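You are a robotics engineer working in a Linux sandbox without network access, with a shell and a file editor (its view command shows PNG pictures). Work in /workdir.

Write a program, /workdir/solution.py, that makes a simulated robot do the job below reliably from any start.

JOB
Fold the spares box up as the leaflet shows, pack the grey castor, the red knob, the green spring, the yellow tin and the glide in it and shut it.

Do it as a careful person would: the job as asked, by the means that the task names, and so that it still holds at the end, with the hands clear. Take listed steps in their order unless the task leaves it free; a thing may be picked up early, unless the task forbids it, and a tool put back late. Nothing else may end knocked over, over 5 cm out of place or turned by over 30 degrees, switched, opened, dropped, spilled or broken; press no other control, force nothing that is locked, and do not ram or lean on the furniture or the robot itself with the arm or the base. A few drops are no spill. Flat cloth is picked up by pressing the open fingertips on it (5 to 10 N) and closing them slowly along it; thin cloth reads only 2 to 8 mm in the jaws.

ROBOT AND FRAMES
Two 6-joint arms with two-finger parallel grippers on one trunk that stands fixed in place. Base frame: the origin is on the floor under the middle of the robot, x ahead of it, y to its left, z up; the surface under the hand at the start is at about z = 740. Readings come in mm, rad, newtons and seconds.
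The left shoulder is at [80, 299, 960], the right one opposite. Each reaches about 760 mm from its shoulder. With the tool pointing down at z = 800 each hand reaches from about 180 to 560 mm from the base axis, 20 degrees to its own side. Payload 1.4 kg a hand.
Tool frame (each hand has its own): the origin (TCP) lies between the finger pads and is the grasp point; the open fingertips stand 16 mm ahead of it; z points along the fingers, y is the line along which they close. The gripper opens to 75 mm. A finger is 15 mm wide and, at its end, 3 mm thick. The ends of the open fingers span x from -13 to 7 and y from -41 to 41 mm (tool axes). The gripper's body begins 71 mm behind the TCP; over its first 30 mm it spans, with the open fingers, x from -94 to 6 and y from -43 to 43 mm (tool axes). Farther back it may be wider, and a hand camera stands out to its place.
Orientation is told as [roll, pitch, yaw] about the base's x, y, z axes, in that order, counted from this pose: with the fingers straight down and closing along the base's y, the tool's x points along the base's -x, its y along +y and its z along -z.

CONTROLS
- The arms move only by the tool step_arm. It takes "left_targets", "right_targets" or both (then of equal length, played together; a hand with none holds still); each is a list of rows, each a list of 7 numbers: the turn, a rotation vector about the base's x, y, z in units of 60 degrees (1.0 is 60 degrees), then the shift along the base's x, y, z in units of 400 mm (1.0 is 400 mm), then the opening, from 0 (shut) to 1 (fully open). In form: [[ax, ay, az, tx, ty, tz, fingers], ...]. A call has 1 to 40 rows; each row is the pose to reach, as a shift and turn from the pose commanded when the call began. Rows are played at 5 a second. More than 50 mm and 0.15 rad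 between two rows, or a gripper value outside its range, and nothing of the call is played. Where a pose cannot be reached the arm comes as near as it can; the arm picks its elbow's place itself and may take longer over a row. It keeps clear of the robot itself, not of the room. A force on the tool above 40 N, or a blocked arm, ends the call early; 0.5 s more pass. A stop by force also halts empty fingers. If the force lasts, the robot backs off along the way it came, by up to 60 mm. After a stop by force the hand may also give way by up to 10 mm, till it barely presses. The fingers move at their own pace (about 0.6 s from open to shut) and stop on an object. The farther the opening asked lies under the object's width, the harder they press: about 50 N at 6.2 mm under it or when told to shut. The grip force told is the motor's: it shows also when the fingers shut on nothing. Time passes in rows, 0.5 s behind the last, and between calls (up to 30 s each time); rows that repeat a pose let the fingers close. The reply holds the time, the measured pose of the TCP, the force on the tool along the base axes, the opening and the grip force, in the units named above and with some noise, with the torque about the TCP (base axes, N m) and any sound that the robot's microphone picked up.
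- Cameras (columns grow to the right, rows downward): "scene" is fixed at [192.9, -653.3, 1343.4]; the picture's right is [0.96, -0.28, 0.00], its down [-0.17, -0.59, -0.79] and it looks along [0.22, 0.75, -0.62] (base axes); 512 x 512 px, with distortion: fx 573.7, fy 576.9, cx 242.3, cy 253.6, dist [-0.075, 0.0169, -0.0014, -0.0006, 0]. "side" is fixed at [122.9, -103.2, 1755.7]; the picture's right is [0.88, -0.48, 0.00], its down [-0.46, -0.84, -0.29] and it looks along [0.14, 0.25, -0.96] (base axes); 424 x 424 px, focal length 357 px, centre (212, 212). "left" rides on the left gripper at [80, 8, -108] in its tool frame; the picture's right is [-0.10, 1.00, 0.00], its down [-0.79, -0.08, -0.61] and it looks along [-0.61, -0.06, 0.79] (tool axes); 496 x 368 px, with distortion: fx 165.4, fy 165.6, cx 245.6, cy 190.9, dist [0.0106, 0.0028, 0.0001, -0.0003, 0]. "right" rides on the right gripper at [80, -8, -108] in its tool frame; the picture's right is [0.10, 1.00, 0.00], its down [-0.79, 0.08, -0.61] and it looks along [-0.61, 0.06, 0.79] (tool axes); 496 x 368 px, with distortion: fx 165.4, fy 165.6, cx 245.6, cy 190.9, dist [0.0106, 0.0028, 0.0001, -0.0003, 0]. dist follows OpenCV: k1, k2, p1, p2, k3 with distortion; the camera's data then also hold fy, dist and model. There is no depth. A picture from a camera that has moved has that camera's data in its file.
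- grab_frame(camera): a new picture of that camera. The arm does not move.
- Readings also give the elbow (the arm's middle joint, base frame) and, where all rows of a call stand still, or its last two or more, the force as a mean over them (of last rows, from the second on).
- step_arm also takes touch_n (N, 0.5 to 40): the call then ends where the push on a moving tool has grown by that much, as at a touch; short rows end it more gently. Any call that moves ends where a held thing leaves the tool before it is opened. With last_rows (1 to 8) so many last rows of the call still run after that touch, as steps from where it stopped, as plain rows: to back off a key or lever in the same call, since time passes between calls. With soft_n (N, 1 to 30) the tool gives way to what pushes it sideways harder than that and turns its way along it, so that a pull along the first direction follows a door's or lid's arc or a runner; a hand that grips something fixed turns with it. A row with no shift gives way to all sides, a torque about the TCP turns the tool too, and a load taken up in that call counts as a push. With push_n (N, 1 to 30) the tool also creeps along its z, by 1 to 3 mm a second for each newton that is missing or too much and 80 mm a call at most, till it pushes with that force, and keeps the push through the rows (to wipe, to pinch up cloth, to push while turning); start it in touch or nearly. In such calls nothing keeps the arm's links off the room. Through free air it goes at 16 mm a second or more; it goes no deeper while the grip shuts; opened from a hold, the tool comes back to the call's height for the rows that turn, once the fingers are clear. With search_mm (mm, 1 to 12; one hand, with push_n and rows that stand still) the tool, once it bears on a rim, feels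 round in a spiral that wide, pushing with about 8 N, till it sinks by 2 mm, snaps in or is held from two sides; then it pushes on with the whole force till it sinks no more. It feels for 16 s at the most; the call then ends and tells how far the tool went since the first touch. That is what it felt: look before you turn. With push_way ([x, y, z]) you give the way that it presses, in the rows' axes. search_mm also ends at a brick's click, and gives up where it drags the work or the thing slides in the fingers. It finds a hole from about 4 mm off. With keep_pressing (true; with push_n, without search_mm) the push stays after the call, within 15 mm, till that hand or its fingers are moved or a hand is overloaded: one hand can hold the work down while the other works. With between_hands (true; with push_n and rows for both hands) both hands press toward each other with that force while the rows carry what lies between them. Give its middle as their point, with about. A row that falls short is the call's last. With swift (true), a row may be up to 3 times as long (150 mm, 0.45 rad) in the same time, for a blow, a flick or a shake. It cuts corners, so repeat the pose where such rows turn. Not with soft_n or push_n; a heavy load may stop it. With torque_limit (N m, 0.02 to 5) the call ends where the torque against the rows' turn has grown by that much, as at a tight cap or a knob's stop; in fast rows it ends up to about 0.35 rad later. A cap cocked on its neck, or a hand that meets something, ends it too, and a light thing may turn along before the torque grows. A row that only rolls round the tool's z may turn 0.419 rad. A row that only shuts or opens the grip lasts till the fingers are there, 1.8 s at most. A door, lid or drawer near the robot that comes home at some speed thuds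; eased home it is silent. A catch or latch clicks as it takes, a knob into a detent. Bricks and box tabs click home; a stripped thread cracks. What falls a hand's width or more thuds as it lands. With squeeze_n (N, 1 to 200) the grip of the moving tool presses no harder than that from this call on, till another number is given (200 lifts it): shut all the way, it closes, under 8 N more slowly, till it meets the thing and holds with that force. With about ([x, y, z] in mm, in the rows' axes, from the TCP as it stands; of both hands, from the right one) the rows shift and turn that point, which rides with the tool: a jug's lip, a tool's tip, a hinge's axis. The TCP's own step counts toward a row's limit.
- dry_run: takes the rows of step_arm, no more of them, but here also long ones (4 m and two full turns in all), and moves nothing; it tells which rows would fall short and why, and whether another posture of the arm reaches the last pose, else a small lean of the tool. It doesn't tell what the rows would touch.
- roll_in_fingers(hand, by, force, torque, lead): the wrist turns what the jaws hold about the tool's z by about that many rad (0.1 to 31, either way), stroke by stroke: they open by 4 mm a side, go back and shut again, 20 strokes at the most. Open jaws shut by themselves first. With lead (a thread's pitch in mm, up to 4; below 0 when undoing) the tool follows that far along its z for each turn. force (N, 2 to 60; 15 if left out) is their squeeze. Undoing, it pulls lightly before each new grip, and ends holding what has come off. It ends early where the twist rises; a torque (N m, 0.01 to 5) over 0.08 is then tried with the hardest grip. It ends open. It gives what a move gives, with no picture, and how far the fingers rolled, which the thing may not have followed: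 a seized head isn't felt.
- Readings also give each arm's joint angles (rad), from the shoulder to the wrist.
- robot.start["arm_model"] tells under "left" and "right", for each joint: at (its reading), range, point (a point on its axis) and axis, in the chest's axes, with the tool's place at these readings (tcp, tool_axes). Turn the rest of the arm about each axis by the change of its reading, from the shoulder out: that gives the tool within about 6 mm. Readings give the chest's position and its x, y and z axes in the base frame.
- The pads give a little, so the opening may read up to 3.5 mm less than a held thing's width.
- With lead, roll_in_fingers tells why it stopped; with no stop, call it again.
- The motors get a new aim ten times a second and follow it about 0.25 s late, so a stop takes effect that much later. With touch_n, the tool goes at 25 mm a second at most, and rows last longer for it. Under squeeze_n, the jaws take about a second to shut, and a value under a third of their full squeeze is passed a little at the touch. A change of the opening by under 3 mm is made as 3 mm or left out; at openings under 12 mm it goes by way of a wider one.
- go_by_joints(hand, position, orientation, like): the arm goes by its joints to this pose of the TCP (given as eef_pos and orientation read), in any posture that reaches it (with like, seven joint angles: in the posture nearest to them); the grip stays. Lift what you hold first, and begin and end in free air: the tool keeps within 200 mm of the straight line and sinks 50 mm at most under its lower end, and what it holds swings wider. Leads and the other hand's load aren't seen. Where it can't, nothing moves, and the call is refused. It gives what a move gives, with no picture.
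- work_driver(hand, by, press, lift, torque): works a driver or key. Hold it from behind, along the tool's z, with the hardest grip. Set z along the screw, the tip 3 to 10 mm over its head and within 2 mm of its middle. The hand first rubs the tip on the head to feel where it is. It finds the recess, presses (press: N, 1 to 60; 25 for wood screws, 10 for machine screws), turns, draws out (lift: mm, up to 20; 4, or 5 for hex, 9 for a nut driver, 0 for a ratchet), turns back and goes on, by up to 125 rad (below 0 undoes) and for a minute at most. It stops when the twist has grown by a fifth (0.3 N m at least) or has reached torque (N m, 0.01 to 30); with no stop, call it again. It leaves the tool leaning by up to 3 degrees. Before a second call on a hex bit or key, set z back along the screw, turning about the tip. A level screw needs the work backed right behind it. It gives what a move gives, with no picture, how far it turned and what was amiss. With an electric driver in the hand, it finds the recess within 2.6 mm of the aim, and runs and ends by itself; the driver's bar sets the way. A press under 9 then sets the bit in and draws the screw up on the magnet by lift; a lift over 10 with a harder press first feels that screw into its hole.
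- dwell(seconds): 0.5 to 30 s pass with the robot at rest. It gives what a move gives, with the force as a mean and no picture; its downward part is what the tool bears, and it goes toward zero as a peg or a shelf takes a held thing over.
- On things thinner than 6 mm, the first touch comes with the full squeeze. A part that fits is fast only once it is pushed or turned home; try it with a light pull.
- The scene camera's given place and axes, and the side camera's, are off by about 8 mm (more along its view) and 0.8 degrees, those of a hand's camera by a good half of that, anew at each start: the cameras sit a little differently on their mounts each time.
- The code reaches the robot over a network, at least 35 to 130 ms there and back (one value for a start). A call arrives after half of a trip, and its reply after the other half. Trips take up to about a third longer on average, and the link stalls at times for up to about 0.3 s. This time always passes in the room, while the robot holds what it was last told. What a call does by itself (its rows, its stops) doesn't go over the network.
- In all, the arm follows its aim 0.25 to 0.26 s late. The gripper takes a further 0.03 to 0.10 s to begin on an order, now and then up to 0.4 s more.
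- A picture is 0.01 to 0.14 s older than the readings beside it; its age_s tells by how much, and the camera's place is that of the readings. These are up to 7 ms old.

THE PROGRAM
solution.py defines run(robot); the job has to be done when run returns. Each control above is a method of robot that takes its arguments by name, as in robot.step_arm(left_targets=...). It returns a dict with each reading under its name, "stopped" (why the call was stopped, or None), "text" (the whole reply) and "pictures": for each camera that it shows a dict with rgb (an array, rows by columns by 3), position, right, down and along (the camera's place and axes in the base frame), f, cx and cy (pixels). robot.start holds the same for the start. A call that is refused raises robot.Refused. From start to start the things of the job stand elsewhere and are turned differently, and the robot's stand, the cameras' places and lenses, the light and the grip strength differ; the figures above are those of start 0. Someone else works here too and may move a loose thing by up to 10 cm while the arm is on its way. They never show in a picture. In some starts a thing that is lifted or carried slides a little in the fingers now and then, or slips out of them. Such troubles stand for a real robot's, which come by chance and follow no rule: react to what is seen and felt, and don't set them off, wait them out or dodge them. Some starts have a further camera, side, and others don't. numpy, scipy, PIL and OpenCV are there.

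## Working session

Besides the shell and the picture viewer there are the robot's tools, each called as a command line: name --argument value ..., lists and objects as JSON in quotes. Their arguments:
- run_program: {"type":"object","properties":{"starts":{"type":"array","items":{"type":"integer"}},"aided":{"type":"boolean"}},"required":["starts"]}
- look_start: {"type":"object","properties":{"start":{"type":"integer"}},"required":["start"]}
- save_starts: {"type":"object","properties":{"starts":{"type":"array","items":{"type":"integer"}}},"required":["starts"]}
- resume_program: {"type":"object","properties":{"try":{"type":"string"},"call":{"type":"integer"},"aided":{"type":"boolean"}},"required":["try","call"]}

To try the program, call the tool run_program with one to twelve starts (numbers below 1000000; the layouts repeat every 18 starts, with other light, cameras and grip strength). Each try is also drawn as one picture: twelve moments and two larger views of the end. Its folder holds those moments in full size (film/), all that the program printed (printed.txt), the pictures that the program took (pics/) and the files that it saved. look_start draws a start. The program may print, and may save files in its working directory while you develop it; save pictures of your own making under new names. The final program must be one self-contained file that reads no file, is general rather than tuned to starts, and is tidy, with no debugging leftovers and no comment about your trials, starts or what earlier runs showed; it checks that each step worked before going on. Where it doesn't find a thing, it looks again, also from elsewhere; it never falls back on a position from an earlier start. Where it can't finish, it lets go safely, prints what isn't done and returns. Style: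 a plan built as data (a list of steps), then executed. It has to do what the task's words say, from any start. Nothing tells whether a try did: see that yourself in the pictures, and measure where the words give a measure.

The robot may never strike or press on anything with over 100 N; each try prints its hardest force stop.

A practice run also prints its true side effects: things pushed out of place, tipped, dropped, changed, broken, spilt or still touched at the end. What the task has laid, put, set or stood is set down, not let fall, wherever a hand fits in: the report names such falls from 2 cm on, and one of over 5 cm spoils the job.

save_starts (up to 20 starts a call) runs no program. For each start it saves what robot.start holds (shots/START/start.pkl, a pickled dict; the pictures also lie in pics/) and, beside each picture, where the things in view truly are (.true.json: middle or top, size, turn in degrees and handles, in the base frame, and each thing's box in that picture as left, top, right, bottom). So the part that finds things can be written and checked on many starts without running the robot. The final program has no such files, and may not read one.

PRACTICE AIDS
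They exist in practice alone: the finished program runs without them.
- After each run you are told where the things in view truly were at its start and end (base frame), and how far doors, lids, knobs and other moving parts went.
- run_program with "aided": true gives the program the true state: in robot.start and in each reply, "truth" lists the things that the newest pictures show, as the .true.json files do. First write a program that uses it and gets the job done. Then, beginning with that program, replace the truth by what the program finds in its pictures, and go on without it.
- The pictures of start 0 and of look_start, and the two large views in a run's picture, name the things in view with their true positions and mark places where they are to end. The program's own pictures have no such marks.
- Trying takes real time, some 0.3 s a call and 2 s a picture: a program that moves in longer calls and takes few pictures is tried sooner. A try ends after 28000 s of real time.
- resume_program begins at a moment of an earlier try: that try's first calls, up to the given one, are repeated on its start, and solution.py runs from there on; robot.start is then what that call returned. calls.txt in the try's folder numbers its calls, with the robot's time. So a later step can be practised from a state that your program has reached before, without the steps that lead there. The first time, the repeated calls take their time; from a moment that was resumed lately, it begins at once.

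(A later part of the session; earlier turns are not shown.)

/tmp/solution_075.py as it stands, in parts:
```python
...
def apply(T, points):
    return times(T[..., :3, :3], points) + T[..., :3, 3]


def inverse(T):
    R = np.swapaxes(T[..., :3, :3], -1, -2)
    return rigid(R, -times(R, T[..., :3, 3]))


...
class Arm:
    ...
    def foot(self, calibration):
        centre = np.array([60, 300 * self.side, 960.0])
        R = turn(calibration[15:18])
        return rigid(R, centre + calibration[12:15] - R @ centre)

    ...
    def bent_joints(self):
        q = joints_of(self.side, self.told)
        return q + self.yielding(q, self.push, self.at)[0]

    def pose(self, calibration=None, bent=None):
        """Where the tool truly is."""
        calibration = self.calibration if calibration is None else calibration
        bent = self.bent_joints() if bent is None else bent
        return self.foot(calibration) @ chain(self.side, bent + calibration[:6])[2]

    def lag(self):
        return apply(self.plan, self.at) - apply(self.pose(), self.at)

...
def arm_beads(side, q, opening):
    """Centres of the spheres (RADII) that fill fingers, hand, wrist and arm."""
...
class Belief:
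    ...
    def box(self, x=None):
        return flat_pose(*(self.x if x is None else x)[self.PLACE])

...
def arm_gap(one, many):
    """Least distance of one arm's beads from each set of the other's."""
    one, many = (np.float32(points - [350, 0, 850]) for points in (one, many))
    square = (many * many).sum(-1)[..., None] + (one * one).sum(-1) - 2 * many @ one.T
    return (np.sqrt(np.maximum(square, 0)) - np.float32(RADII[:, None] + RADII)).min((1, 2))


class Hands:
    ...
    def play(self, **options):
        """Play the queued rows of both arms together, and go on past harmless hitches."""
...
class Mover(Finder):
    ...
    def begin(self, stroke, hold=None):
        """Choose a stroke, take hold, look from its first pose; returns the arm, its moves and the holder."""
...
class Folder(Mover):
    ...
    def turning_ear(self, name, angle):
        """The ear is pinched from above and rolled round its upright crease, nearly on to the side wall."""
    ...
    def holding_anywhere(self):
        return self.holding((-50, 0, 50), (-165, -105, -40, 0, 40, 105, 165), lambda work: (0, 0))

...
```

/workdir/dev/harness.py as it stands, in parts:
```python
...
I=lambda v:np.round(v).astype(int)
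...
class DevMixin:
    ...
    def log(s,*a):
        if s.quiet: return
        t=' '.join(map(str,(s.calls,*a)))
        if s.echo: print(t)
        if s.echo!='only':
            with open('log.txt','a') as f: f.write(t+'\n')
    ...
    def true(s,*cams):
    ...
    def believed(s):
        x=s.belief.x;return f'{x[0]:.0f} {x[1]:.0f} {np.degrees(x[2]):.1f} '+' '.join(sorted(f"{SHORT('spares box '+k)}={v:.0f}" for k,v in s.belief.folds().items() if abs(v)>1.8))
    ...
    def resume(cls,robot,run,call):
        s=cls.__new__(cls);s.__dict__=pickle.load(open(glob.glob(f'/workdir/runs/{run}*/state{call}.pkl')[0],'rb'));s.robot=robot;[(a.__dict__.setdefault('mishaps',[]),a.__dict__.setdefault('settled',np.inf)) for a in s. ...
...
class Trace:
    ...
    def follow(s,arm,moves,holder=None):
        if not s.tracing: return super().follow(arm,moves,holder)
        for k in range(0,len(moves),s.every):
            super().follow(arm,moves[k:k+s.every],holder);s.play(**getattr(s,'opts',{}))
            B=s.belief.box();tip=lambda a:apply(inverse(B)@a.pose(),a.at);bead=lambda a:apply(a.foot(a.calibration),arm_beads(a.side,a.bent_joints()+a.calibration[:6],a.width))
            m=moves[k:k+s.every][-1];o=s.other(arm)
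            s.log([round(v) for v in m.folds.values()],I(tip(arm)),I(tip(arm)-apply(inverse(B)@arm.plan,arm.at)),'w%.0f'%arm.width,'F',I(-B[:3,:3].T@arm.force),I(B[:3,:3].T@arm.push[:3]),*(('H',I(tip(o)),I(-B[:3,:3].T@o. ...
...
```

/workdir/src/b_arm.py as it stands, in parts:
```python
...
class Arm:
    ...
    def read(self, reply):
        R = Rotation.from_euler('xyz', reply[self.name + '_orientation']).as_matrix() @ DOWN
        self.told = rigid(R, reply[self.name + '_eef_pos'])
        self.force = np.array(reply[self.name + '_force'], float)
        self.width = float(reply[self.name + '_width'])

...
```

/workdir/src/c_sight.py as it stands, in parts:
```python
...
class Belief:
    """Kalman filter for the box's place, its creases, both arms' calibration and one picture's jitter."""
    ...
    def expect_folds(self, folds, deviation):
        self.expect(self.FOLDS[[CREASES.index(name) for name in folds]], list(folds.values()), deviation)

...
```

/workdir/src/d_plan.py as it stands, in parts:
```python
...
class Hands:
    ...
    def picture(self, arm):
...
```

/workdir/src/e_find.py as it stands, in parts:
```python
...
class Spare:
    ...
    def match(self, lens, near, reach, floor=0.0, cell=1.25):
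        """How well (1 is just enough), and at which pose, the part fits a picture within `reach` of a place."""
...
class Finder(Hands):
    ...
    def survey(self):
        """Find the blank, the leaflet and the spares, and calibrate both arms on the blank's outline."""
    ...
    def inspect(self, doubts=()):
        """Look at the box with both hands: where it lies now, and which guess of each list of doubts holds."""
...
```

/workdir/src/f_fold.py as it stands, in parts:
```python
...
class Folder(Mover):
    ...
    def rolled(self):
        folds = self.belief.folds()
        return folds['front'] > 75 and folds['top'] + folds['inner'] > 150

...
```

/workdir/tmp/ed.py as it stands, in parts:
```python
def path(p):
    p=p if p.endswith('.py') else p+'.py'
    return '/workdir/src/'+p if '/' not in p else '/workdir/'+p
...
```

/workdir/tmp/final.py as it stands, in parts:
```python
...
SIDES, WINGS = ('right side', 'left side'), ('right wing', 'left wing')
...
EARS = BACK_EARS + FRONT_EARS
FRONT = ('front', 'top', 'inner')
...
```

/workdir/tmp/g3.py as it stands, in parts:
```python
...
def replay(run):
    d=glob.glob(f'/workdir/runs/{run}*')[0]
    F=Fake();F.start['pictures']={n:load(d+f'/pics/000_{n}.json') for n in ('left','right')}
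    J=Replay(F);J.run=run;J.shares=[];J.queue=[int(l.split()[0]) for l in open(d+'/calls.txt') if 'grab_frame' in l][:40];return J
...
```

View /workdir/tmp/m.jpg

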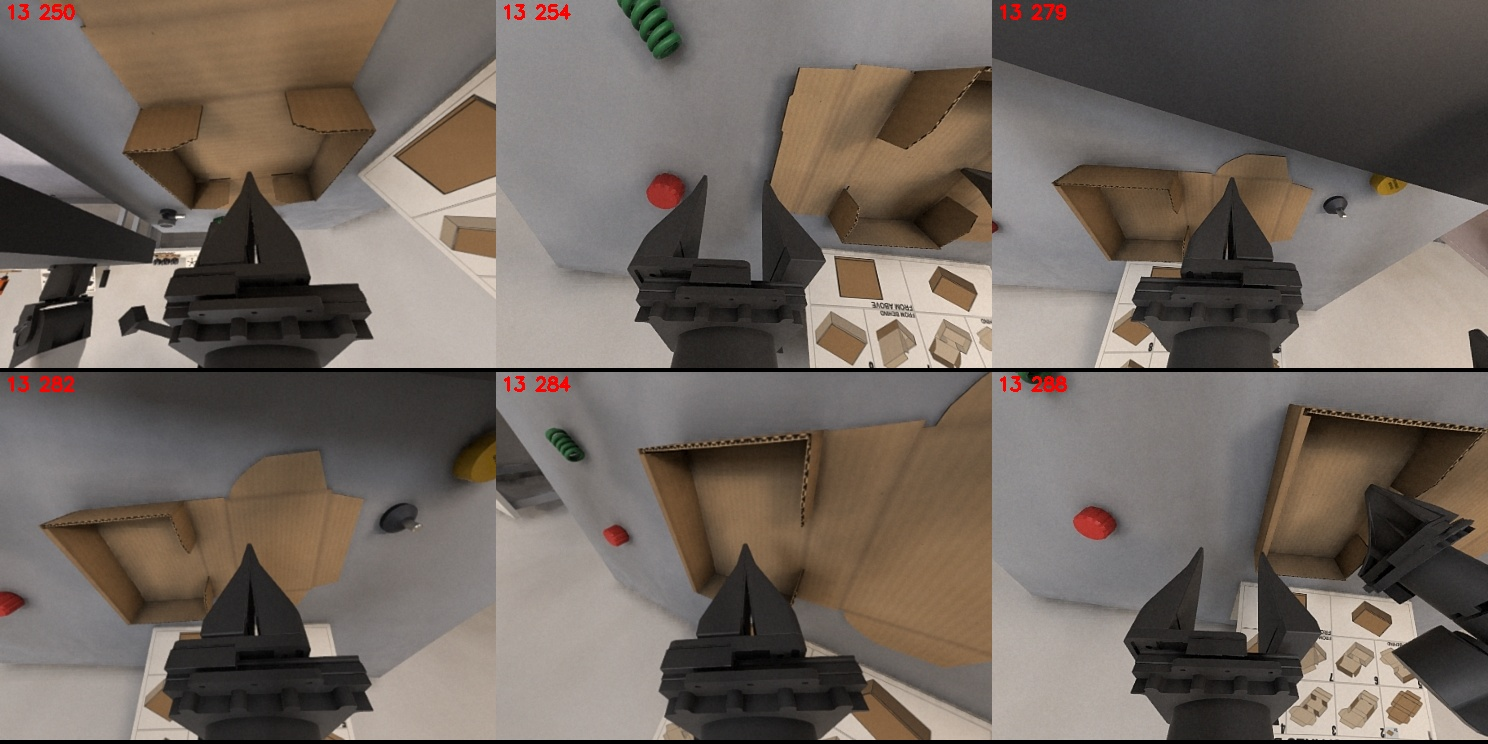

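```bash
cd /workdir/tmp; cat ed.py; cat build.py; cat > t113.py <<'E'
import sys;sys.path.insert(0,'/workdir/tmp')
from g3 import *
J=replay('075_start113');J.seek=lambda *a:0;J.survey();J.quiet=False
print(J.believed())
J.belief.expect_folds(dict.fromkeys(SIDES,90)|dict.fromkeys(EARS,87)|{'top':8,'inner':5},3)
base=copy.deepcopy(J.belief)
old=[dict(zip(FRONT, (front, *bends))) for front in range(0, 60, 8) for bends in ((8, 5), (22, 8), (36, 14), (46, 32), (68, 32), (55, 64))]
def lens(c):
    p=picture(J.run,c);arm=[a for a in J.arms if a.name==p['cam']][0];arm.width=0;J.queue=[c];return J.picture(arm)
for doubts in (old,old+[dict.fromkeys(FRONT,90)]):
  for pair in ((279,282),(301,304),(323,326)):
    J.belief=copy.deepcopy(base)
    for a in J.arms: a.calibration=J.belief.x[Belief.ARM[a.name]]
    J.view_box=lambda creases:[lens(c) for c in pair]
    J.views=lambda v:[lens(c) for c in pair]
    try: J.inspect([doubts])
    except Trouble as e: print(e)
    print(pair,J.rolled())
E
export OMP_NUM_THREADS=1 OPENBLAS_NUM_THREADS=1; python3 t113.py
```

```text
def path(p):
    p=p if p.endswith('.py') else p+'.py'
    return '/workdir/src/'+p if '/' not in p else '/workdir/'+p
def sub(p,*pairs):
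    p=path(p);s=open(p).read()
    for a,b in zip(pairs[::2],pairs[1::2]):
        assert a in s,(p,a)
        s=s.replace(a,b)
    open(p,'w').write(s)
def between(p,a,b,new):
    p=path(p);s=open(p).read();i=s.index(a);j=s.index(b,i) if b else len(s)
    open(p,'w').write(s[:i]+new+s[j:])
import re,ast,sys
parts=[]
for f in 'a_base b_arm c_sight d_plan e_find e_move f_fold g_lid h_job'.split():
    s=open(f'/workdir/src/{f}.py').read()
    s=re.sub(r'^from \w+ import \*\n','',s)
    s=re.sub(r'^ *self\.note\(.*\n','',s,flags=re.M)
    parts.append(s.strip('\n'))
s='\n\n\n'.join(parts)+'\n'
def sub(a,b):
    global s
    assert s.count(a)==1,a
    s=s.replace(a,b)
sub("""    def call(self, control, **arguments):
        return getattr(self.robot, control)(**arguments)

""",'')
sub("self.call('step_arm', ","self.robot.step_arm(")
sub("self.call('grab_frame', ","self.robot.grab_frame(")
assert 'self.call' not in s and 'note(' not in s
ast.parse(s)
open(sys.argv[1] if len(sys.argv)>1 else '/workdir/solution.py','w').write(s)
print(len(s.split('\n')),'lines; longest',max(map(len,s.split('\n'))))
323 -19 -24.4 
0 B 398 -43 11.6 Lbe=87 Lfe=87 Lside=90 Rbe=87 Rfe=87 Rside=90 front=26 inner=68 top=59
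0 T 
(279, 282) False
0 B 392 -23 11.9 Lbe=87 Lfe=87 Lside=90 Rbe=87 Rfe=87 Rside=91 front=56 inner=33 top=69
0 T 
(301, 304) False
0 B 391 -10 12.6 Lbe=87 Lfe=87 Lside=90 Rbe=87 Rfe=87 Rside=91 front=57 inner=33 top=69
0 T 
(323, 326) False
0 B 397 -43 11.5 Lbe=87 Lfe=87 Lside=89 Rbe=87 Rfe=87 Rside=90 front=89 inner=90 top=90
0 T 
(279, 282) True
0 B 392 -24 12.0 Lbe=87 Lfe=87 Lside=90 Rbe=87 Rfe=87 Rside=91 front=88 inner=90 top=90
0 T 
(301, 304) True
0 B 391 -10 12.6 Lbe=87 Lfe=87 Lside=90 Rbe=87 Rfe=87 Rside=90 front=88 inner=90 top=90
0 T 
(323, 326) True
```

```bash
cd /workdir; python3 - <<'E'
import glob,re
rows=[]
for d in sorted(glob.glob('runs/07[1-4]_*')):
    try: L=open(d+'/log.txt').read().split('\n')
    except: continue
    ch=None
    for i,l in enumerate(L):
        if 'choose cracking' in l: ch=l
        if re.match(r'\d+ touch',l):
            nxt=L[i+1:i+4]
            stop=[n for n in nxt if '!! stopped' in n]
            g=[n for n in nxt if 'gripped' in n]
            f=lambda s:[list(map(int,x.split())) for x in re.findall(r'\[([-\d ]+)\]',s)]
            t=f(l);gg=f(g[0]) if g else None
            rows.append((t[3][2],d[5:],ch.split()[4],t[0],t[0][2]-t[1][2],t[3],gg and (gg[2],gg[3]),'STOP '+stop[0][-70:] if stop else ''))
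rows.sort()
print(len(rows))
for r in rows[:26]: print(*r[1:])
print('...')
for r in rows[26::12]: print(*r[1:])
print([r[1:] for r in rows[26:] if r[-1]])
E
```

```text
167
072_start84 left [-70, 222, 3] 0 [3, -3, -24] ([4, 0, -19], [9, -2, -29]) STOP left', array([-6,  1,  4]), [0.19, 1.09, 0.0, 1.29, 1.55, 1.47, 1.58])
072_start83 left [-72, 221, 6] 3 [-1, -2, -22] ([4, 0, -19], [3, -2, -29]) 
072_start83 left [-72, 221, 6] 3 [1, -3, -22] ([4, 0, -19], [4, -3, -29]) 
072_start83 left [-72, 221, 6] 3 [0, -2, -21] ([4, 0, -19], [6, -2, -30]) 
072_start84 left [59, 214, 3] 0 [8, -3, -20] ([-4, 0, -19], [0, -3, -30]) STOP left', array([-1,  0,  2]), [0.08, 0.49, 0.0, 2.3, -0.12, 1.53, 1.59])
074_start107 right [-82, -3, 6] 3 [0, 4, -20] ([4, 0, -19], [5, 1, -28]) 
072_start84 left [-10, 250, 3] 0 [3, -2, -19] ([0, -4, -19], [-1, -7, -29]) 
074_start107 left [-67, 222, 4] 1 [1, -3, -19] ([4, 0, -19], [8, -2, -25]) 
072_start72 left [-72, 219, 6] 3 [0, 1, -18] ([4, 0, -19], [7, 2, -28]) 
072_start72 left [-72, 220, 6] 3 [0, 2, -18] ([4, 0, -19], [5, 4, -27]) 
072_start84 left [57, 218, 3] 0 [5, 0, -18] ([-4, 0, -19], [1, 1, -27]) 
074_start107 right [-81, -31, 6] 3 [-1, 3, -18] None STOP ight', array([ 0, -1,  2]), [0.29, 0.33, 0.0, 2.49, 0.33, 1.55, 1.54])
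072_start74 left [-69, 217, 5] 2 [-1, -2, -17] ([4, 0, -19], [7, -2, -25]) 
072_start76 left [-72, 219, 6] 3 [2, 1, -17] ([4, 0, -19], [4, 3, -25]) 
072_start84 left [58, 218, 3] 0 [0, 1, -17] ([-4, 0, -19], [-1, 1, -27]) 
074_start91 right [-82, 1, 5] 2 [2, 2, -17] ([4, 0, -19], [8, 3, -27]) 
074_start92 left [-69, 220, 5] 2 [2, -3, -17] None STOP 'left', array([ 2, -1,  0]), [0.24, 0.34, 0.0, 2.48, 0.34, 1.61, 1.8])
074_start99 left [-67, 219, 4] 1 [1, -2, -17] ([4, 0, -19], [7, -1, -20]) 
072_start84 left [68, 219, 7] 4 [-2, 1, -16] ([-4, 0, -19], [-5, 1, -23]) STOP ('left', array([0, 0, 3]), [0.4, 0.57, 0.0, 2.58, -0.92, 1.84, -1.34])
074_start100 left [-68, 218, 4] 1 [1, -1, -16] ([4, 0, -19], [6, 0, -22]) 
074_start104 right [69, 217, 4] 1 [0, -1, -16] ([-4, 0, -19], [-5, -2, -22]) 
074_start105 left [-68, 217, 4] 1 [-1, -1, -16] ([4, 0, -19], [7, -1, -22]) 
074_start96 left [-67, 218, 3] 0 [0, -2, -16] ([4, 0, -19], [5, -1, -22]) 
072_start76 left [-70, 219, 4] 1 [0, 0, -15] None STOP gs ('left', array([0, 0, 2]), [0.18, 0.34, 0.0, 2.48, 0.3, 1.6, 1.68])
072_start76 left [-36, 252, 4] 1 [0, -1, -15] ([0, -4, -19], [0, -5, -26]) 
072_start77 left [-67, 217, 5] 2 [0, -2, -15] ([4, 0, -19], [6, 0, -24]) 
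...
072_start86 right [69, 216, 4] 1 [0, -1, -15] ([-4, 0, -19], [-5, -2, -24]) 
074_start93 left [-67, 218, 5] 2 [-3, -3, -14] ([4, 0, -19], [5, 0, -20]) 
074_start102 right [-13, -119, 5] 2 [-2, -1, -13] ([0, 4, -19], [-3, 4, -20]) 
072_start78 right [-80, 0, 5] 2 [-1, -2, -12] ([4, 0, -19], [5, 0, -20]) 
074_start102 right [-13, -119, 6] 3 [1, 0, -12] ([0, 4, -19], [0, 5, -21]) 
074_start93 right [-23, -119, 5] 2 [3, 0, -12] ([0, 4, -19], [-1, 4, -22]) 
072_start76 right [80, 0, 6] 3 [7, 4, -11] ([-4, 0, -19], [-1, 3, -21]) 
072_start85 right [-13, -120, 6] 3 [2, -1, -11] ([0, 4, -19], [-1, 4, -21]) 
074_start91 left [67, 216, 5] 2 [2, 0, -11] ([-4, 0, -19], [-4, 2, -21]) 
074_start99 right [79, 0, 7] 4 [-2, -1, -11] ([-4, 0, -19], [-6, -1, -20]) 
074_start104 left [-82, -1, 5] 2 [1, -3, -10] ([4, 0, -19], [5, -1, -21]) 
074_start93 right [81, -61, 6] 3 [-2, -3, -10] ([-4, 0, -19], [-5, -2, -20]) 
[('074_start95', 'left', [-69, 218, 5], 2, [1, -1, -15], None, "STOP left', array([-1,  0,  2]), [0.38, 0.37, 0.0, 2.43, 0.37, 1.58, 1.98])"), ('072_start72', 'left', [-69, 217, 5], 2, [-1, -2, -14], None, "STOP  ('left', array([0, 1, 2]), [0.15, 0.39, 0.0, 2.38, 0.35, 1.56, 1.59])"), ('074_start95', 'left', [-68, 218, 5], 2, [-2, 1, -13], None, "STOP s ('left', array([1, 0, 1]), [0.65, 0.5, 0.0, 2.2, 0.49, 1.61, -0.93])"), ('074_start95', 'right', [80, 0, 5], 2, [0, 0, -10], ([-4, 0, -19], [-4, 1, -20]), "STOP ight', array([ 1, -1,  2]), [0.91, 0.84, 0.0, 1.68, 0.39, 2.36, -0.3])")]
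```

```bash
cd /workdir; for d in runs/07[1-4]_*; do grep -H -E "TROUBLE|CRASH|FAILED" $d/log.txt 2>/dev/null | sed 's#runs/##; s#/log.txt##' | cut -c1-190; done; ls runs | grep -E "^07[1-4]" | tr '\n' ' '
```

```text
072_start72:401 TROUBLE a move was cut short: stopped in row 5 (left hand): the force on the t ['stand_up:52', 'crack:70', 'play:78']
072_start76:280 TROUBLE no room for the hands ['turn_ears_in:82', 'turn_ear:87', 'turn_ear:221', 'begin:78', 'chosen:42']
072_start76:370 TROUBLE a move was cut short: stopped in row 4 (left hand): the force on the t ['stand_up:52', 'crack:70', 'play:78']
072_start76:600 TROUBLE a move was cut short: stopped in row 3 (right hand): the held thing le ['put_in:132', 'pack:413', 'carry:346', 'bear:365', 'play:78']
072_start77:424 TROUBLE a move was cut short: stopped in row 7 (left hand): the force on the t ['stand_up:54', 'fold_over:181', 'slip_under:160', 'play:78']
072_start77:634 TROUBLE the yellow tin is not where it was ['put_in:132', 'pack:420', 'set_aside:67', 'set_aside:385', 'carry:330']
072_start77:663 TROUBLE the yellow tin is not where it was ['put_in:132', 'pack:413', 'carry:330', 'sight:73', 'sight:320']
072_start77:692 TROUBLE the yellow tin is not where it was ['put_in:132', 'pack:413', 'carry:330', 'sight:73', 'sight:320']
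072_start77:721 TROUBLE the yellow tin is not where it was ['put_in:132', 'pack:413', 'carry:330', 'sight:73', 'sight:320']
072_start77:750 TROUBLE the yellow tin is not where it was ['put_in:132', 'pack:413', 'carry:330', 'sight:73', 'sight:320']
072_start77:779 TROUBLE the yellow tin is not where it was ['put_in:132', 'pack:413', 'carry:330', 'sight:73', 'sight:320']
072_start77:808 TROUBLE the yellow tin is not where it was ['put_in:132', 'pack:413', 'carry:330', 'sight:73', 'sight:320']
072_start77:834 FAILED
072_start79:548 TROUBLE the grey castor is not in the fingers ['put_in:132', 'pack:413', 'carry:344', 'bear:366', 'check_load:89']
072_start83:259 TROUBLE a move was cut short: stopped in row 9 (left hand): the force on the t ['turn_ears_in:82', 'turn_ear:87', 'turn_ear:230', 'play:78']
072_start84:186 TROUBLE a move was cut short: stopped in row 9 (right hand): the force on the  ['turn_ears_in:82', 'turn_ear:87', 'turn_ear:230', 'play:78']
072_start84:337 TROUBLE a move was cut short: stopped in row 12 (left hand): the force on the  ['stand_up:52', 'crack:76', 'play:78']
072_start84:369 TROUBLE a move was cut short: stopped in row 12 (left hand): the force on the  ['stand_up:52', 'crack:76', 'play:78']
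072_start84:389 TROUBLE a move was cut short: stopped in row 7 (left hand): the force on the t ['stand_up:52', 'crack:76', 'play:78']
072_start84:432 TROUBLE no hand can carry the yellow tin there ['stand_up:46', 'pick:61', 'pick:233', 'make_room:58', 'make_room:220']
072_start84:484 TROUBLE no hand can carry the yellow tin there ['stand_up:46', 'pick:61', 'pick:233', 'make_room:58', 'make_room:220']
072_start84:498 TROUBLE no hand can carry the yellow tin there ['stand_up:46', 'pick:61', 'pick:233', 'make_room:58', 'make_room:220']
072_start84:512 TROUBLE no hand can carry the yellow tin there ['stand_up:46', 'pick:61', 'pick:233', 'make_room:58', 'make_room:220']
072_start84:526 TROUBLE no hand can carry the yellow tin there ['stand_up:46', 'pick:61', 'pick:233', 'make_room:58', 'make_room:220']
072_start84:541 TROUBLE no hand can carry the yellow tin there ['stand_up:46', 'pick:61', 'pick:233', 'make_room:58', 'make_room:220']
072_start84:557 FAILED
072_start84:647 TROUBLE the grey castor is not in the fingers ['put_in:132', 'pack:413', 'carry:344', 'bear:366', 'check_load:89']
072_start84:731 TROUBLE the yellow tin is not where it was ['put_in:132', 'pack:413', 'carry:330', 'sight:73', 'sight:320']
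072_start84:966 FAILED
072_start87:86 TROUBLE no room for the hands ['stand_up:52', 'crack:62', 'begin:78', 'chosen:42']
072_start87:100 TROUBLE no room for the hands ['stand_up:52', 'crack:62', 'begin:78', 'chosen:42']
072_start87:114 TROUBLE no room for the hands ['stand_up:52', 'crack:62', 'begin:78', 'chosen:42']
072_start87:128 TROUBLE no room for the hands ['stand_up:52', 'crack:62', 'begin:78', 'chosen:42']
072_start87:142 TROUBLE no room for the hands ['stand_up:52', 'crack:62', 'begin:78', 'chosen:42']
072_start87:156 TROUBLE no room for the hands ['stand_up:52', 'crack:62', 'begin:78', 'chosen:42']
072_start87:170 TROUBLE no room for the hands ['stand_up:52', 'crack:62', 'begin:78', 'chosen:42']
072_start87:184 TROUBLE no room for the hands ['stand_up:52', 'crack:62', 'begin:78', 'chosen:42']
072_start87:198 TROUBLE no room for the hands ['stand_up:52', 'crack:62', 'begin:78', 'chosen:42']
072_start87:212 FAILED
074_start107:100 TROUBLE a move was cut short: stopped in row 6 (right hand): the force on the  ['stand_up:52', 'crack:70', 'play:78']
074_start92:339 TROUBLE a move was cut short: stopped in row 5 (left hand): the force on the t ['stand_up:52', 'crack:70', 'play:78']
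074_start95:30 TROUBLE a move was cut short: stopped in row 11 (right hand): the force on the ['stand_up:52', 'crack:76', 'play:78']
074_start95:404 TROUBLE a move was cut short: stopped in row 4 (left hand): the force on the t ['stand_up:52', 'crack:70', 'play:78']
074_start95:422 TROUBLE a move was cut short: stopped in row 5 (left hand): the force on the t ['stand_up:52', 'crack:70', 'play:78']
071_start69 072_start72 072_start74 072_start76 072_start77 072_start78 072_start79 072_start80 072_start83 072_start84 072_start85 072_start86 072_start87 073_start76 073_start84 074_start100 074_start102 074_start104 074_start105 074_start106 074_start107 074_start91 074_start92 074_start93 074_start95 074_start96 074_start99 
```

```bash
cd /workdir; grep -B7 -A6 -E "^259 TROUBLE" runs/072_start83/log.txt | cut -c1-260; echo; grep -B7 -A6 -E "^186 TROUBLE" runs/072_start84/log.txt | cut -c1-260; echo; for d in runs/075_*; do echo "$d: $(cut -c1-150 $d/printed.txt | tr '\n' '|' | cut -c1-420)"; done; cat src/g_lid.py
```

```text
248 choose turning_ear 1.92 right [ 20. 180. -12.   9.] [   0.   40. -135.    0.  -28.] 0.4s
251   fit True [251] 0.94 d [ 0.6 -1.5 -0.1]
252 hold [-6 46  8] plan [ 0 40  5] w0.0 [  0   0 -11] F [  5  -5 -22] 
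256   fit True [256] 0.92 d [-0.9  2.   0.4]
257 ear [ 114 -108   33] plan [ 118 -109   33] w3.6 [0 0 0] F [ 0  0 -2] 
258 ear [ 58 -71  42] plan [ 56 -73  33] w2.6 [0 2 0] F [ 4  6 -3] 
259 !! stopped in row 9 (left hand): the force on the tool passed its limit at 40 N (the readings ('left', array([0, 0, 2]), [0.55, 0.54, 0.0, 2.16, 0.13, 1.23, -1.52])
259 TROUBLE a move was cut short: stopped in row 9 (left hand): the force on the t ['turn_ears_in:82', 'turn_ear:87', 'turn_ear:230', 'play:78']
266   view left 190 [-80   0 136] -135 1.0s
269   view right 85 [  0 -80 206] 135 0.4s
272   fit True [268, 272] 0.92 d [-0.2  0.4 -0.2]
272 B 402 36 11.9 Lbe=91 Lfe=-36 Lside=88 Rbe=88 Rfe=56 Rside=90 inner=5 top=6
274 T 400 33 12.0 Lbe=88 Lfe=-36 Lside=88 Rfe=49 Rside=90 top=11
274 pick right front ear 402,36,12:2.6 0s

177 choose turning_ear 1.22 left [ 20. 180. -12.  -9.] [  0.   0. -45.   0.  28.] 0.4s
179   fit True [179] 0.98 d [0.2 0.1 0. ]
180 hold [-7 -3  9] plan [0 0 6] w0.0 [  0   0 -11] F [  0   4 -17] 
183   fit True [183] 0.96 d [ 1.3 -0.7 -0.1]
184 ear [ 99 112  35] plan [105 113  33] w2.0 [0 0 0] F [ 1  0 -3] 
185 ear [56 73 34] plan [56 73 33] w3.5 [ 0 -2  0] F [ 5 -9  0] 
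186 !! stopped in row 9 (right hand): the force on the tool passed its limit at 40 N (the reading ('right', array([ 1, -1,  0]), [0.35, 0.75, 0.0, 1.97, 0.18, 1.08, 1.39])
186 TROUBLE a move was cut short: stopped in row 9 (right hand): the force on the  ['turn_ears_in:82', 'turn_ear:87', 'turn_ear:230', 'play:78']
193   view right 123 [-80   0 136] 135 1.3s
196   view left 137 [-80 160 206] -135 0.8s
199   fit True [195, 199] 0.94 d [-0.5  0.1 -0.1]
199 B 403 -52 -8.4 Lbe=-37 Lfe=-37 Lside=88 Rbe=45 Rfe=-13 Rside=86 inner=4 top=5
201 T 402 -51 -8.0 Lbe=-37 Lside=87 Rbe=48
201 pick right back ear 403,-52,-8:2.0 1s

runs/075_start108: fold the wings up: a move was cut short: stopped in row 4 (left hand): the force on the tool passed its limit at 40 N (the readings are from after the|
runs/075_start110: fold the wings up: a move was cut short: stopped in row 5 (left hand): the force on the tool passed its limit at 40 N (the readings are from after the|
runs/075_start112: 
runs/075_start113: turn the four ears in: the box is not where it was|raise the front and roll the inner wall in till its tabs click: a move was cut short: stopped in row 2 (right hand): the force on the tool passed its |raise the front and roll the inner wall in till its tabs click: the fingers do not get down beside the front wall|raise the front and roll the inner wall in till its tabs click: the fingers do not get down beside the f
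runs/075_start114: 
runs/075_start115: 
runs/075_start116: turn the four ears in: a move was cut short: stopped in row 9 (right hand): the force on the tool passed its limit at 40 N (the readings are from afte|fold the wings up: a move was cut short: stopped in row 12 (left hand): the force on the tool passed its limit at 43 N (the readings are from after th|
runs/075_start119: turn the four ears in: no room for the hands|fold the wings up: a move was cut short: stopped in row 5 (left hand): the force on the tool passed its limit at 40 N (the readings are from after the|
runs/075_start121: 
runs/075_start122: 
runs/075_start123: 
runs/075_start125: turn the four ears in: the box is not where it was|
from f_fold import *
# ---------------------------------------------------------------- the lid

SPAN = 72  # opening with which one finger bears on the lid and the other reaches behind the back wall


class Lidder(Folder):
    def lifting_lid(self):
        """A wing is pinched and led up, so that the lid no longer lies on the table."""
        def moves(arm, options):
            number, along, flip, lean, slip = options.T
            s, folds, box = 1 - 2 * number, self.belief.folds(), self.belief.box()

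            def move(back, lid, opening=3, height=0, up=0, **more):
                bent = {'back': back, 'lid': lid}
                frames, tilt = panel_frames(folds | bent), lean - slip * (back + lid)
                pose = box @ self.pinch(WINGS, (number, s * along, flip, s * tilt), 26 + height, bent)
                return Move(pose, opening, up * (box @ frames['lid'])[:3, 2], folds=bent, touches=WINGS,
                            grip=3 * (opening == 3), **more)

            rest = rest_after(52)
            return [move(0, 0, 34, 50, cost=abs(lean + 30) / 40 + slip), move(0, 0, 34, step=12), move(0, 0, pause=3),
                    move(14, 8, up=2), move(33, 11, up=2.5), move(52, 12, up=2.5, pause=8),
                    move(rest, 1), move(rest, 1, 30, pause=2), move(rest, 1, 30, 50)]

        return Stroke(grid((0, 1), (190, 205, 220), (-1, 1), (-40, -30, -20, -10), (0, 0.25, 0.5)), moves)

    def tray_hold(self):
        return self.holding((-50, -25, 0, 25, 50), (-30, -10, 15), lambda work: (0, 15), leans=(0, 28, 38))

    def lift_lid(self):
        arm, moves, holder = self.begin(self.lifting_lid(), self.tray_hold())
        self.follow(arm, moves[1:3], holder)
        self.play(squeeze_n=10)
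        self.note('wing', arm)
        self.follow(arm, moves[3:6], holder)
        self.play()
        self.note('*lifted', arm)
        self.follow(arm, moves[6:-1], holder)
        self.play()
        self.follow(arm, moves[-1:], holder)
        self.play(squeeze_n=UNLIMITED)
        self.end(holder)
        self.belief.expect_folds({'back': rest_after(52), 'lid': 1}, 5)

    def on_lid(self, R, along, back, lid, deepest=80, share=1.0, span=0):
        """The foremost finger bears on the lid from behind, the nearer its crease the farther it has come over."""
        overlap, yields = np.interp(back + lid, [70, 115], [28, deepest]), 'back' if back < 89 else 'lid'
        move = self.pushing('back', 'lid', {'back': back, 'lid': lid}, R, along, yields, overlap, share)
        behind = np.sign(move.pose[..., :3, 1] @ self.hinge('back')[:3, 0]) * span / 2
        return replace(move, pose=move.pose @ shift(0, behind, 0), opening=span, at=vec(0, -behind, TIP[2]),
                       touches=('back', 'lid', 'flap'), step=20)

    def swinging_lid(self, last, deepest, span=0):
        """The lid is pushed until the back wall stands, and on until the lid's crease is at `last`."""
        folds = self.belief.folds()
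        start, upright = np.array([folds['back'], folds['lid']]), np.array([90, min(last, 22 + folds['lid'])])
        path = [*np.linspace(start, upright, 7), *np.linspace(upright, (90, last), 3)[1:]]

        def moves(arm, options):
            along, R, away = options.T[0], hand(*options.T[1:]), self.hinge('back')[:3, 0]
            pushes = [self.on_lid(R, along, *angles, deepest, span=span) for angles in path]
            cost = abs(along) / 100 + abs(options.T[3]) / 80 + (overhang(R) + 25) ** 2 / 2000
            return [clear(pushes[0], 40 * away + 55 * UP, cost=cost), clear(pushes[0], 34 * away, step=15),
                    replace(pushes[0], step=5), *pushes[1:]]

        if span:
            return Stroke(grid((-30, 0, 30), (-90, 90), [-42], (-20, -10, 0, 10, 20)), moves)
        options = grid((-30, 0, 30), range(-90, 91, 30), (-42, -30, -18), (-20, 0, 20))
        return Stroke(options[overhang(hand(*options.T[1:])) < 5], moves)

    def raise_back(self):
        arm, moves, holder = self.begin(self.swinging_lid(22, 28), self.tray_hold())
        self.follow(arm, moves[1:], holder)
        arm.wait(8)
        self.play()
        self.note('*back up', arm)
        easing = [replace(move, force=move.force * u) for move, u in zip(moves[-3:4:-1], (0.6, 0.3, 0, 0))]
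        self.follow(arm, easing, holder)
        arm.go(rigid(p=20 * self.hinge('back')[:3, 0] + 60 * UP) @ arm.plan)
        self.play()
        self.end(holder)
        self.belief.expect_folds({'back': 44, 'lid': 6}, 6)

    def tucking(self, lid):
        """The fingertips fold the flap under the lid, which stands at this angle, and lead it down into the box."""
        rest, reach = min(self.belief.folds()['flap'], 60), 28

        def moves(arm, options):
            along, R, box = options.T[0], hand(*options.T[1:]), self.belief.box()

            def move(lid, flap, more=(0, 0, 0)):
                folds = {'back': 90, 'lid': lid, 'flap': flap}
                F, hinge = (panel_frames(folds)[name] @ crease_frame(name) for name in ('flap', 'lid'))
                point, inward = apply(F, [reach, 0, -HALF]), F[:3, 2]
                tip = point + vec(along, 0, 0) - stands_out(R, inward)[..., None] * inward
                way = hinge[:3, 3] - point  # a push straight at the lid's crease leaves the lid where it is
                force = way * (0.3 + 0.35 * crease_moment('flap', flap, rest) / reach) / (way @ inward) + more
                return Move(box @ place(R, tip), 0, box[:3, :3] @ force, folds=folds, touches=('flap', 'lid'), step=7)

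            def beside(move, y, z, **more):
                return clear(move, box[:3, :3] @ [0, y, z], step=16, **more)

            first, last = move(lid, rest), move(76, 114, (0, 1, -2))
            cost = abs(along) / 60 + abs(options.T[2]) / 60
            return [beside(first, -34, 28, cost=cost), beside(first, -10, 20), first,
                    *[move(lid, flap) for flap in (80, 100, 114, 114, 114)], move(69, 114, (0, 1, -2)), last,
                    beside(last, -26, 14), beside(last, -45, 50)]

        return Stroke(grid((-30, 0, 30), range(-135, 181, 45), (-15, 0, 15), (32, 42)), moves)

    def steer(self, paths, extra):
        """Play the arms' moves one by one; a hand that has stayed behind adds to its `extra` push.

        The first hand's rear finger keeps the box from sliding away under the push of the second hand.
        """
        for moves in zip(*paths.values()):
            ways = [move.force / (np.linalg.norm(move.force) + 1e-6) for move in moves]
            first, *rest = [replace(move, force=capped(move.force + extra[arm] * way, 19))
                            for arm, move, way in zip(paths, moves, ways)]
            brace = sum(move.force for move in rest) * np.array([-0.8, -0.8, 0])
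            lever = times(first.pose[:3, :3], first.at * [0, -2, 0])
            first = replace(first, force=first.force + brace, torque=np.cross(lever, brace))
            for arm, move in zip(paths, [first, *rest]):
                self.follow(arm, [move])
            self.play()
            for arm, move, way in zip(paths, moves, ways):
                extra[arm] += 0.7 * max(way @ arm.lag() - 1.5, 0) / max(way @ arm.softness(arm.plan, arm.at) @ way, 0.8)
                self.note('#' * (arm is list(paths)[0]) + f'steer {[round(v) for k, v in move.folds.items() if k in ("lid", "flap")]}', arm)

    def lid_under(self, arm, move):
        """The angle of the lid, told by how far the finger on it is from where this move has it."""
        hinge = self.belief.box() @ panel_frames(move.folds)['lid'] @ crease_frame('lid')
        here, there = (apply(inverse(hinge) @ pose, move.at) for pose in (arm.pose(), move.pose))
        return move.folds['lid'] + np.degrees((here[2] - there[2]) / there[0])

    def flap_is_in(self, arm, lid):
        """Look whether the flap of the nearly shut lid is behind the front wall, or sticks out over it."""
        self.belief.expect_folds({'lid': lid, 'flap': 58}, 4)
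        for pose in self.telling_views(arm, ['flap'])[:1]:
            self.travel(arm, pose, 0).wait(2)
            self.play()
        return self.likeliest([self.picture(arm)], [{'flap': 180 - lid}])['flap'] > 60

    def wall_hold(self):
        return self.holding((-40, 0, 40), (-71,), lambda work: (0, -71), on_wall=True, leans=(32, 42))

    def lid_swing(self):
        """The swing that begins the shutting; a lid that is bent is pushed near its crease, lest its wings catch."""
        rest = self.belief.folds()['lid']
        return self.swinging_lid(max(38, rest + 8), 80 if rest < 25 else 120, SPAN)

    def shut_lid(self):
        """One hand brings the lid down while the other tucks its flap in behind the front wall."""
        arm, moves, tucker = self.begin(self.lid_swing(), self.wall_hold())
        local = inverse(self.hinge('back')) @ moves[0].pose
        R, along = local[:3, :3], apply(local, TIP)[1]
        near, hold, half, down, low, shut = (
            self.on_lid(spin(1, rad(min(56 - lid, 0))) @ R, along, 90, lid, 93 - 0.2 * lid, share, SPAN)
            for lid, share in ((50, 0.5), (58, 0.5), (69, 1.2), (76, 1.2), (82, 1.2), (92, 1.6)))
        self.follow(arm, moves[1:], tucker)
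        self.play()
        self.end(tucker, 0)
        self.belief.expect_folds(moves[-1].folds, 4)
        option = self.chosen(self.tucking(60), arms=[tucker])[1]
        for _ in range(3):
            extra = {arm: 0.0, tucker: 0.0}
            self.travel(tucker, self.tucking(60).moves(tucker, option)[0].pose)
            self.play()
            self.steer({arm: [near, hold, hold]}, extra)
            _, above, *tuck, off, away = self.tucking(self.lid_under(arm, hold) + 2).moves(tucker, option)
            self.follow(tucker, [above])
            self.steer({arm: [hold] * (len(tuck) - 2) + [half, down], tucker: tuck}, extra)
            self.follow(tucker, [off, away])
            self.steer({arm: [low, low]}, extra)
            lid = self.lid_under(arm, low)
            if self.flap_is_in(tucker, lid) and lid > 76:
                break
        self.steer({arm: [shut] * 3}, extra)
        arm.rise(70)
        self.play()
        self.end(None)
        self.belief.expect_folds({'back': 88, 'lid': 92, 'flap': 85}, 3)
```

```bash
cd /workdir; ls runs/072_start84/state* runs/072_start83/state*; grep -n -E "=====|choose turning_ear|^[0-9]+ (ear|hold) " runs/072_start84/log.txt | sed -n 1,24p | cut -c1-170; grep -E "=====|choose turning_ear" runs/072_start83/log.txt | sed -n 1,12p | cut -c1-170; cat tmp/sol_dev.py; python3 - <<'E'
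import glob,re
out=[]
for d in sorted(glob.glob('/workdir/runs/07[1-4]_*')):
    try: L=open(d+'/log.txt').read().split('\n')
    except: continue
    for i,l in enumerate(L):
        if 'choose turning_ear' in l:
            h=[x for x in L[i:i+6] if ' hold ' in x]
            if h: out.append((int(re.findall(r'-?\d+',h[0])[-1]),d[-11:],l[l.index('ear')+4:-5],any('stopped' in x for x in L[i:i+9])))
out.sort();print(len(out))
for o in out[:14]: print(o)
print([o for o in out if o[3]])
E
```

```text
runs/072_start83/state0.pkl
runs/072_start83/state178.pkl
runs/072_start83/state191.pkl
runs/072_start83/state24.pkl
runs/072_start83/state318.pkl
runs/072_start83/state370.pkl
runs/072_start83/state516.pkl
runs/072_start83/state564.pkl
runs/072_start83/state604.pkl
runs/072_start83/state633.pkl
runs/072_start83/state647.pkl
runs/072_start83/state660.pkl
runs/072_start83/state674.pkl
runs/072_start83/state688.pkl
runs/072_start83/state812.pkl
runs/072_start84/state0.pkl
runs/072_start84/state164.pkl
runs/072_start84/state177.pkl
runs/072_start84/state24.pkl
runs/072_start84/state288.pkl
runs/072_start84/state332.pkl
runs/072_start84/state557.pkl
runs/072_start84/state599.pkl
runs/072_start84/state639.pkl
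runs/072_start84/state687.pkl
runs/072_start84/state700.pkl
runs/072_start84/state728.pkl
runs/072_start84/state772.pkl
runs/072_start84/state786.pkl
runs/072_start84/state966.pkl
1:0 ===== 0 find the blank and the spares t=0 real=0
14:24 ===== 1 fold the side walls up t=45 real=129
28:41 hold [-8  0  7] plan [-5  0  5] w0.0 [  0   0 -11] F [  1   1 -12] 
99:122 hold [-30  33   7] plan [-25  30   6] w0.0 [  0   0 -11] F [  1  -3 -15] 
134:164 ===== 2 lift the edge of the front t=327 real=596
145:177 ===== 3 turn the four ears in t=368 real=649
147:177 choose turning_ear 1.22 left [ 20. 180. -12.  -9.] [  0.   0. -45.   0.  28.] 0.4s
149:180 hold [-7 -3  9] plan [0 0 6] w0.0 [  0   0 -11] F [  0   4 -17] 
151:184 ear [ 99 112  35] plan [105 113  33] w2.0 [0 0 0] F [ 1  0 -3] 
152:185 ear [56 73 34] plan [56 73 33] w3.5 [ 0 -2  0] F [ 5 -9  0] 
161:201 choose turning_ear 2.52 left [ 20. 180. -12.   9.] [-50. -40. -45.  20.  28.] 0.7s
163:204 hold [-51 -41   7] plan [-50 -40   5] w0.0 [  0   0 -11] F [  5   8 -23] 
165:208 ear [ 71 105  34] plan [ 67 102  33] w2.3 [0 0 0] F [ 3  0 -2] 
166:209 ear [75 48 29] plan [84 34 33] w2.3 [ 2 -1  0] F [ 6 -3  1] 
170:215 choose turning_ear 0.72 left [ 20. 180.   0.   0.] [ 0.  0. 45.  0. 28.] 0.6s
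173:219 hold [ 0 -4  8] plan [0 0 5] w0.0 [  0   0 -11] F [  2   5 -18] 
175:223 ear [-122  106   36] plan [-121  106   33] w2.3 [0 0 0] F [ 1  0 -3] 
176:224 ear [-63  96  36] plan [-63  97  33] w2.3 [ 1 -1  0] F [1 0 1] 
180:230 choose turning_ear 1.69 left [20.  0. 12.  0.] [  0. -40.   0.   0.  28.] 0.4s
182:233 hold [  0 -44   6] plan [  0 -40   4] w0.0 [  0   0 -11] F [  0   3 -17] 
184:237 ear [-82 111  33] plan [-81 111  33] w2.0 [0 0 0] F [ 0 -1 -2] 
185:238 ear [-84  34  33] plan [-84  34  33] w2.0 [-2 -1  0] F [-3  1  1] 
189:244 choose turning_ear 2.26 right [ 14. 180.   0.   0.] [  0. 105.  45.   0.   0.] 0.6s
191:247 hold [ -7 106   4] plan [  0 105   3] w0.0 [  0   0 -11] F [  0  -1 -14] 
0 ===== 0 find the blank and the spares t=0 real=0
24 ===== 1 fold the side walls up t=48 real=128
178 ===== 2 lift the edge of the front t=370 real=642
191 ===== 3 turn the four ears in t=400 real=683
191 choose turning_ear 0.85 left [ 20. 180. -12.   0.] [ 0.  0.  0.  0. 28.] 0.3s
205 choose turning_ear 3.04 left [ 20. 180. -12.   9.] [-50. -40. -45.  20.  28.] 0.3s
219 choose turning_ear 0.8 left [ 20. 180. -12.   0.] [ 0.  0. 45.  0. 28.] 1.2s
234 choose turning_ear 1.89 left [14.  0.  0.  0.] [  0. -40. -90. -20.  28.] 0.7s
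248 choose turning_ear 1.92 right [ 20. 180. -12.   9.] [   0.   40. -135.    0.  -28.] 0.4s
274 choose turning_ear 3.15 right [ 20. 180. -12.  -9.] [  0. 105.  45.   0. -28.] 0.4s
288 choose turning_ear 1.06 right [ 20. 180.   0.   0.] [  0.   0. -45.   0. -28.] 0.8s
303 choose turning_ear 1.83 right [14.  0. 12.  0.] [  0.  40. -45.   0. -28.] 0.3s
import sys; sys.path.insert(0,'/workdir/dev')
from harness import *
@brief
def run(robot):
    if robot.start['time_s']>1:
        J=Dev.resume(robot,'067_start50',611);J.work(first=13,last=13,tries=1)
    else:
        Dev(robot).work(limit=62)
162
(-23, '072_start84', '2.52 left [ 20. 180. -12.   9.] [-50. -40. -45.  20.  28.]', False)
(-22, '072_start83', '1.92 right [ 20. 180. -12.   9.] [   0.   40. -135.    0.  -28.]', True)
(-21, '072_start78', '2.45 left [ 20. 180. -12.   9.] [-50. -40. -45.  20.  28.]', False)
(-21, '072_start80', '1.7 left [ 20. 180. -12.  -9.] [  0. -40. 135.   0.  28.]', False)
(-20, '072_start85', '2.54 left [ 20. 180. -12.   9.] [-50. -40. -45.  20.  28.]', False)
(-20, '074_start93', '2.99 left [ 20. 180. -12.   9.] [-50. -40. -45.  20.  28.]', False)
(-19, '072_start83', '3.04 left [ 20. 180. -12.   9.] [-50. -40. -45.  20.  28.]', False)
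(-19, '074_start92', '1.34 left [ 20. 180. -24.  -9.] [ 0.  0.  0. 20. 28.]', False)
(-19, '074_start96', '2.39 left [ 20. 180. -12.   9.] [-50. -40. -45.  20.  28.]', False)
(-18, '072_start74', '1.41 left [ 20. 180. -12.   0.] [  0. -40. -45.  20.  28.]', False)
(-18, '072_start74', '2.33 right [ 20. 180. -12.   0.] [  0. 105.  45.   0. -28.]', False)
(-18, '072_start74', '2.72 left [ 20.   0. -12.   0.] [ -50. -105.  -45.   20.   28.]', False)
(-18, '072_start76', '1.48 left [20.  0. 12.  0.] [  0. -40.  45.   0.  28.]', False)
(-18, '072_start76', '3.47 right [ 20. 180. -24.   0.] [  0. 105.  45.  20. -28.]', False)
[(-22, '072_start83', '1.92 right [ 20. 180. -12.   9.] [   0.   40. -135.    0.  -28.]', True), (-17, '072_start84', '1.22 left [ 20. 180. -12.  -9.] [  0.   0. -45.   0.  28.]', True)]
```

```bash
cd /workdir; cp solution.py /tmp/solution_075_check.py; cmp solution.py /tmp/solution_075.py; cat > solution.py <<'E'
import sys; sys.path.insert(0,'/workdir/dev')
from harness import *
class T(Dev):
    def chosen(s,stroke,hold=None,arms=None):
        return s.arms[0],np.array([20.,180,-12,-9]),np.array([0.,0,-45,0,28])
@brief
def run(robot):
    J=T.resume(robot,'072_start84',177);J.echo=True
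    name='right back ear'
    arm,moves,holder=J.begin(J.turning_ear(name,162),J.holding_anywhere())
    def show(w):
        B=J.belief.box();tip=lambda a:apply(inverse(B)@a.pose(),a.at);bead=lambda a:apply(a.foot(a.calibration),arm_beads(a.side,a.bent_joints()+a.calibration[:6],a.width))
        print(J.calls,w,I(tip(arm)),I(arm.lag()),'F',I(arm.force),'H',I(tip(holder)),I(holder.force),'gap %.0f'%arm_gap(bead(arm),bead(holder)[None])[0])
    show('begin')
    for part in (moves[:3],moves[3:-4]):
        J.follow(arm,part);J.play();show('part')
    J.true('scene')
    J.follow(arm,moves[-4:]);rows=arm.rows;arm.rows=[]
    for k in range(0,14,2):
        arm.rows=rows[k:k+2];J.play();show(k+2)
        if k in (4,6): J.true('scene','right')
E
```

```text
(no output)
```

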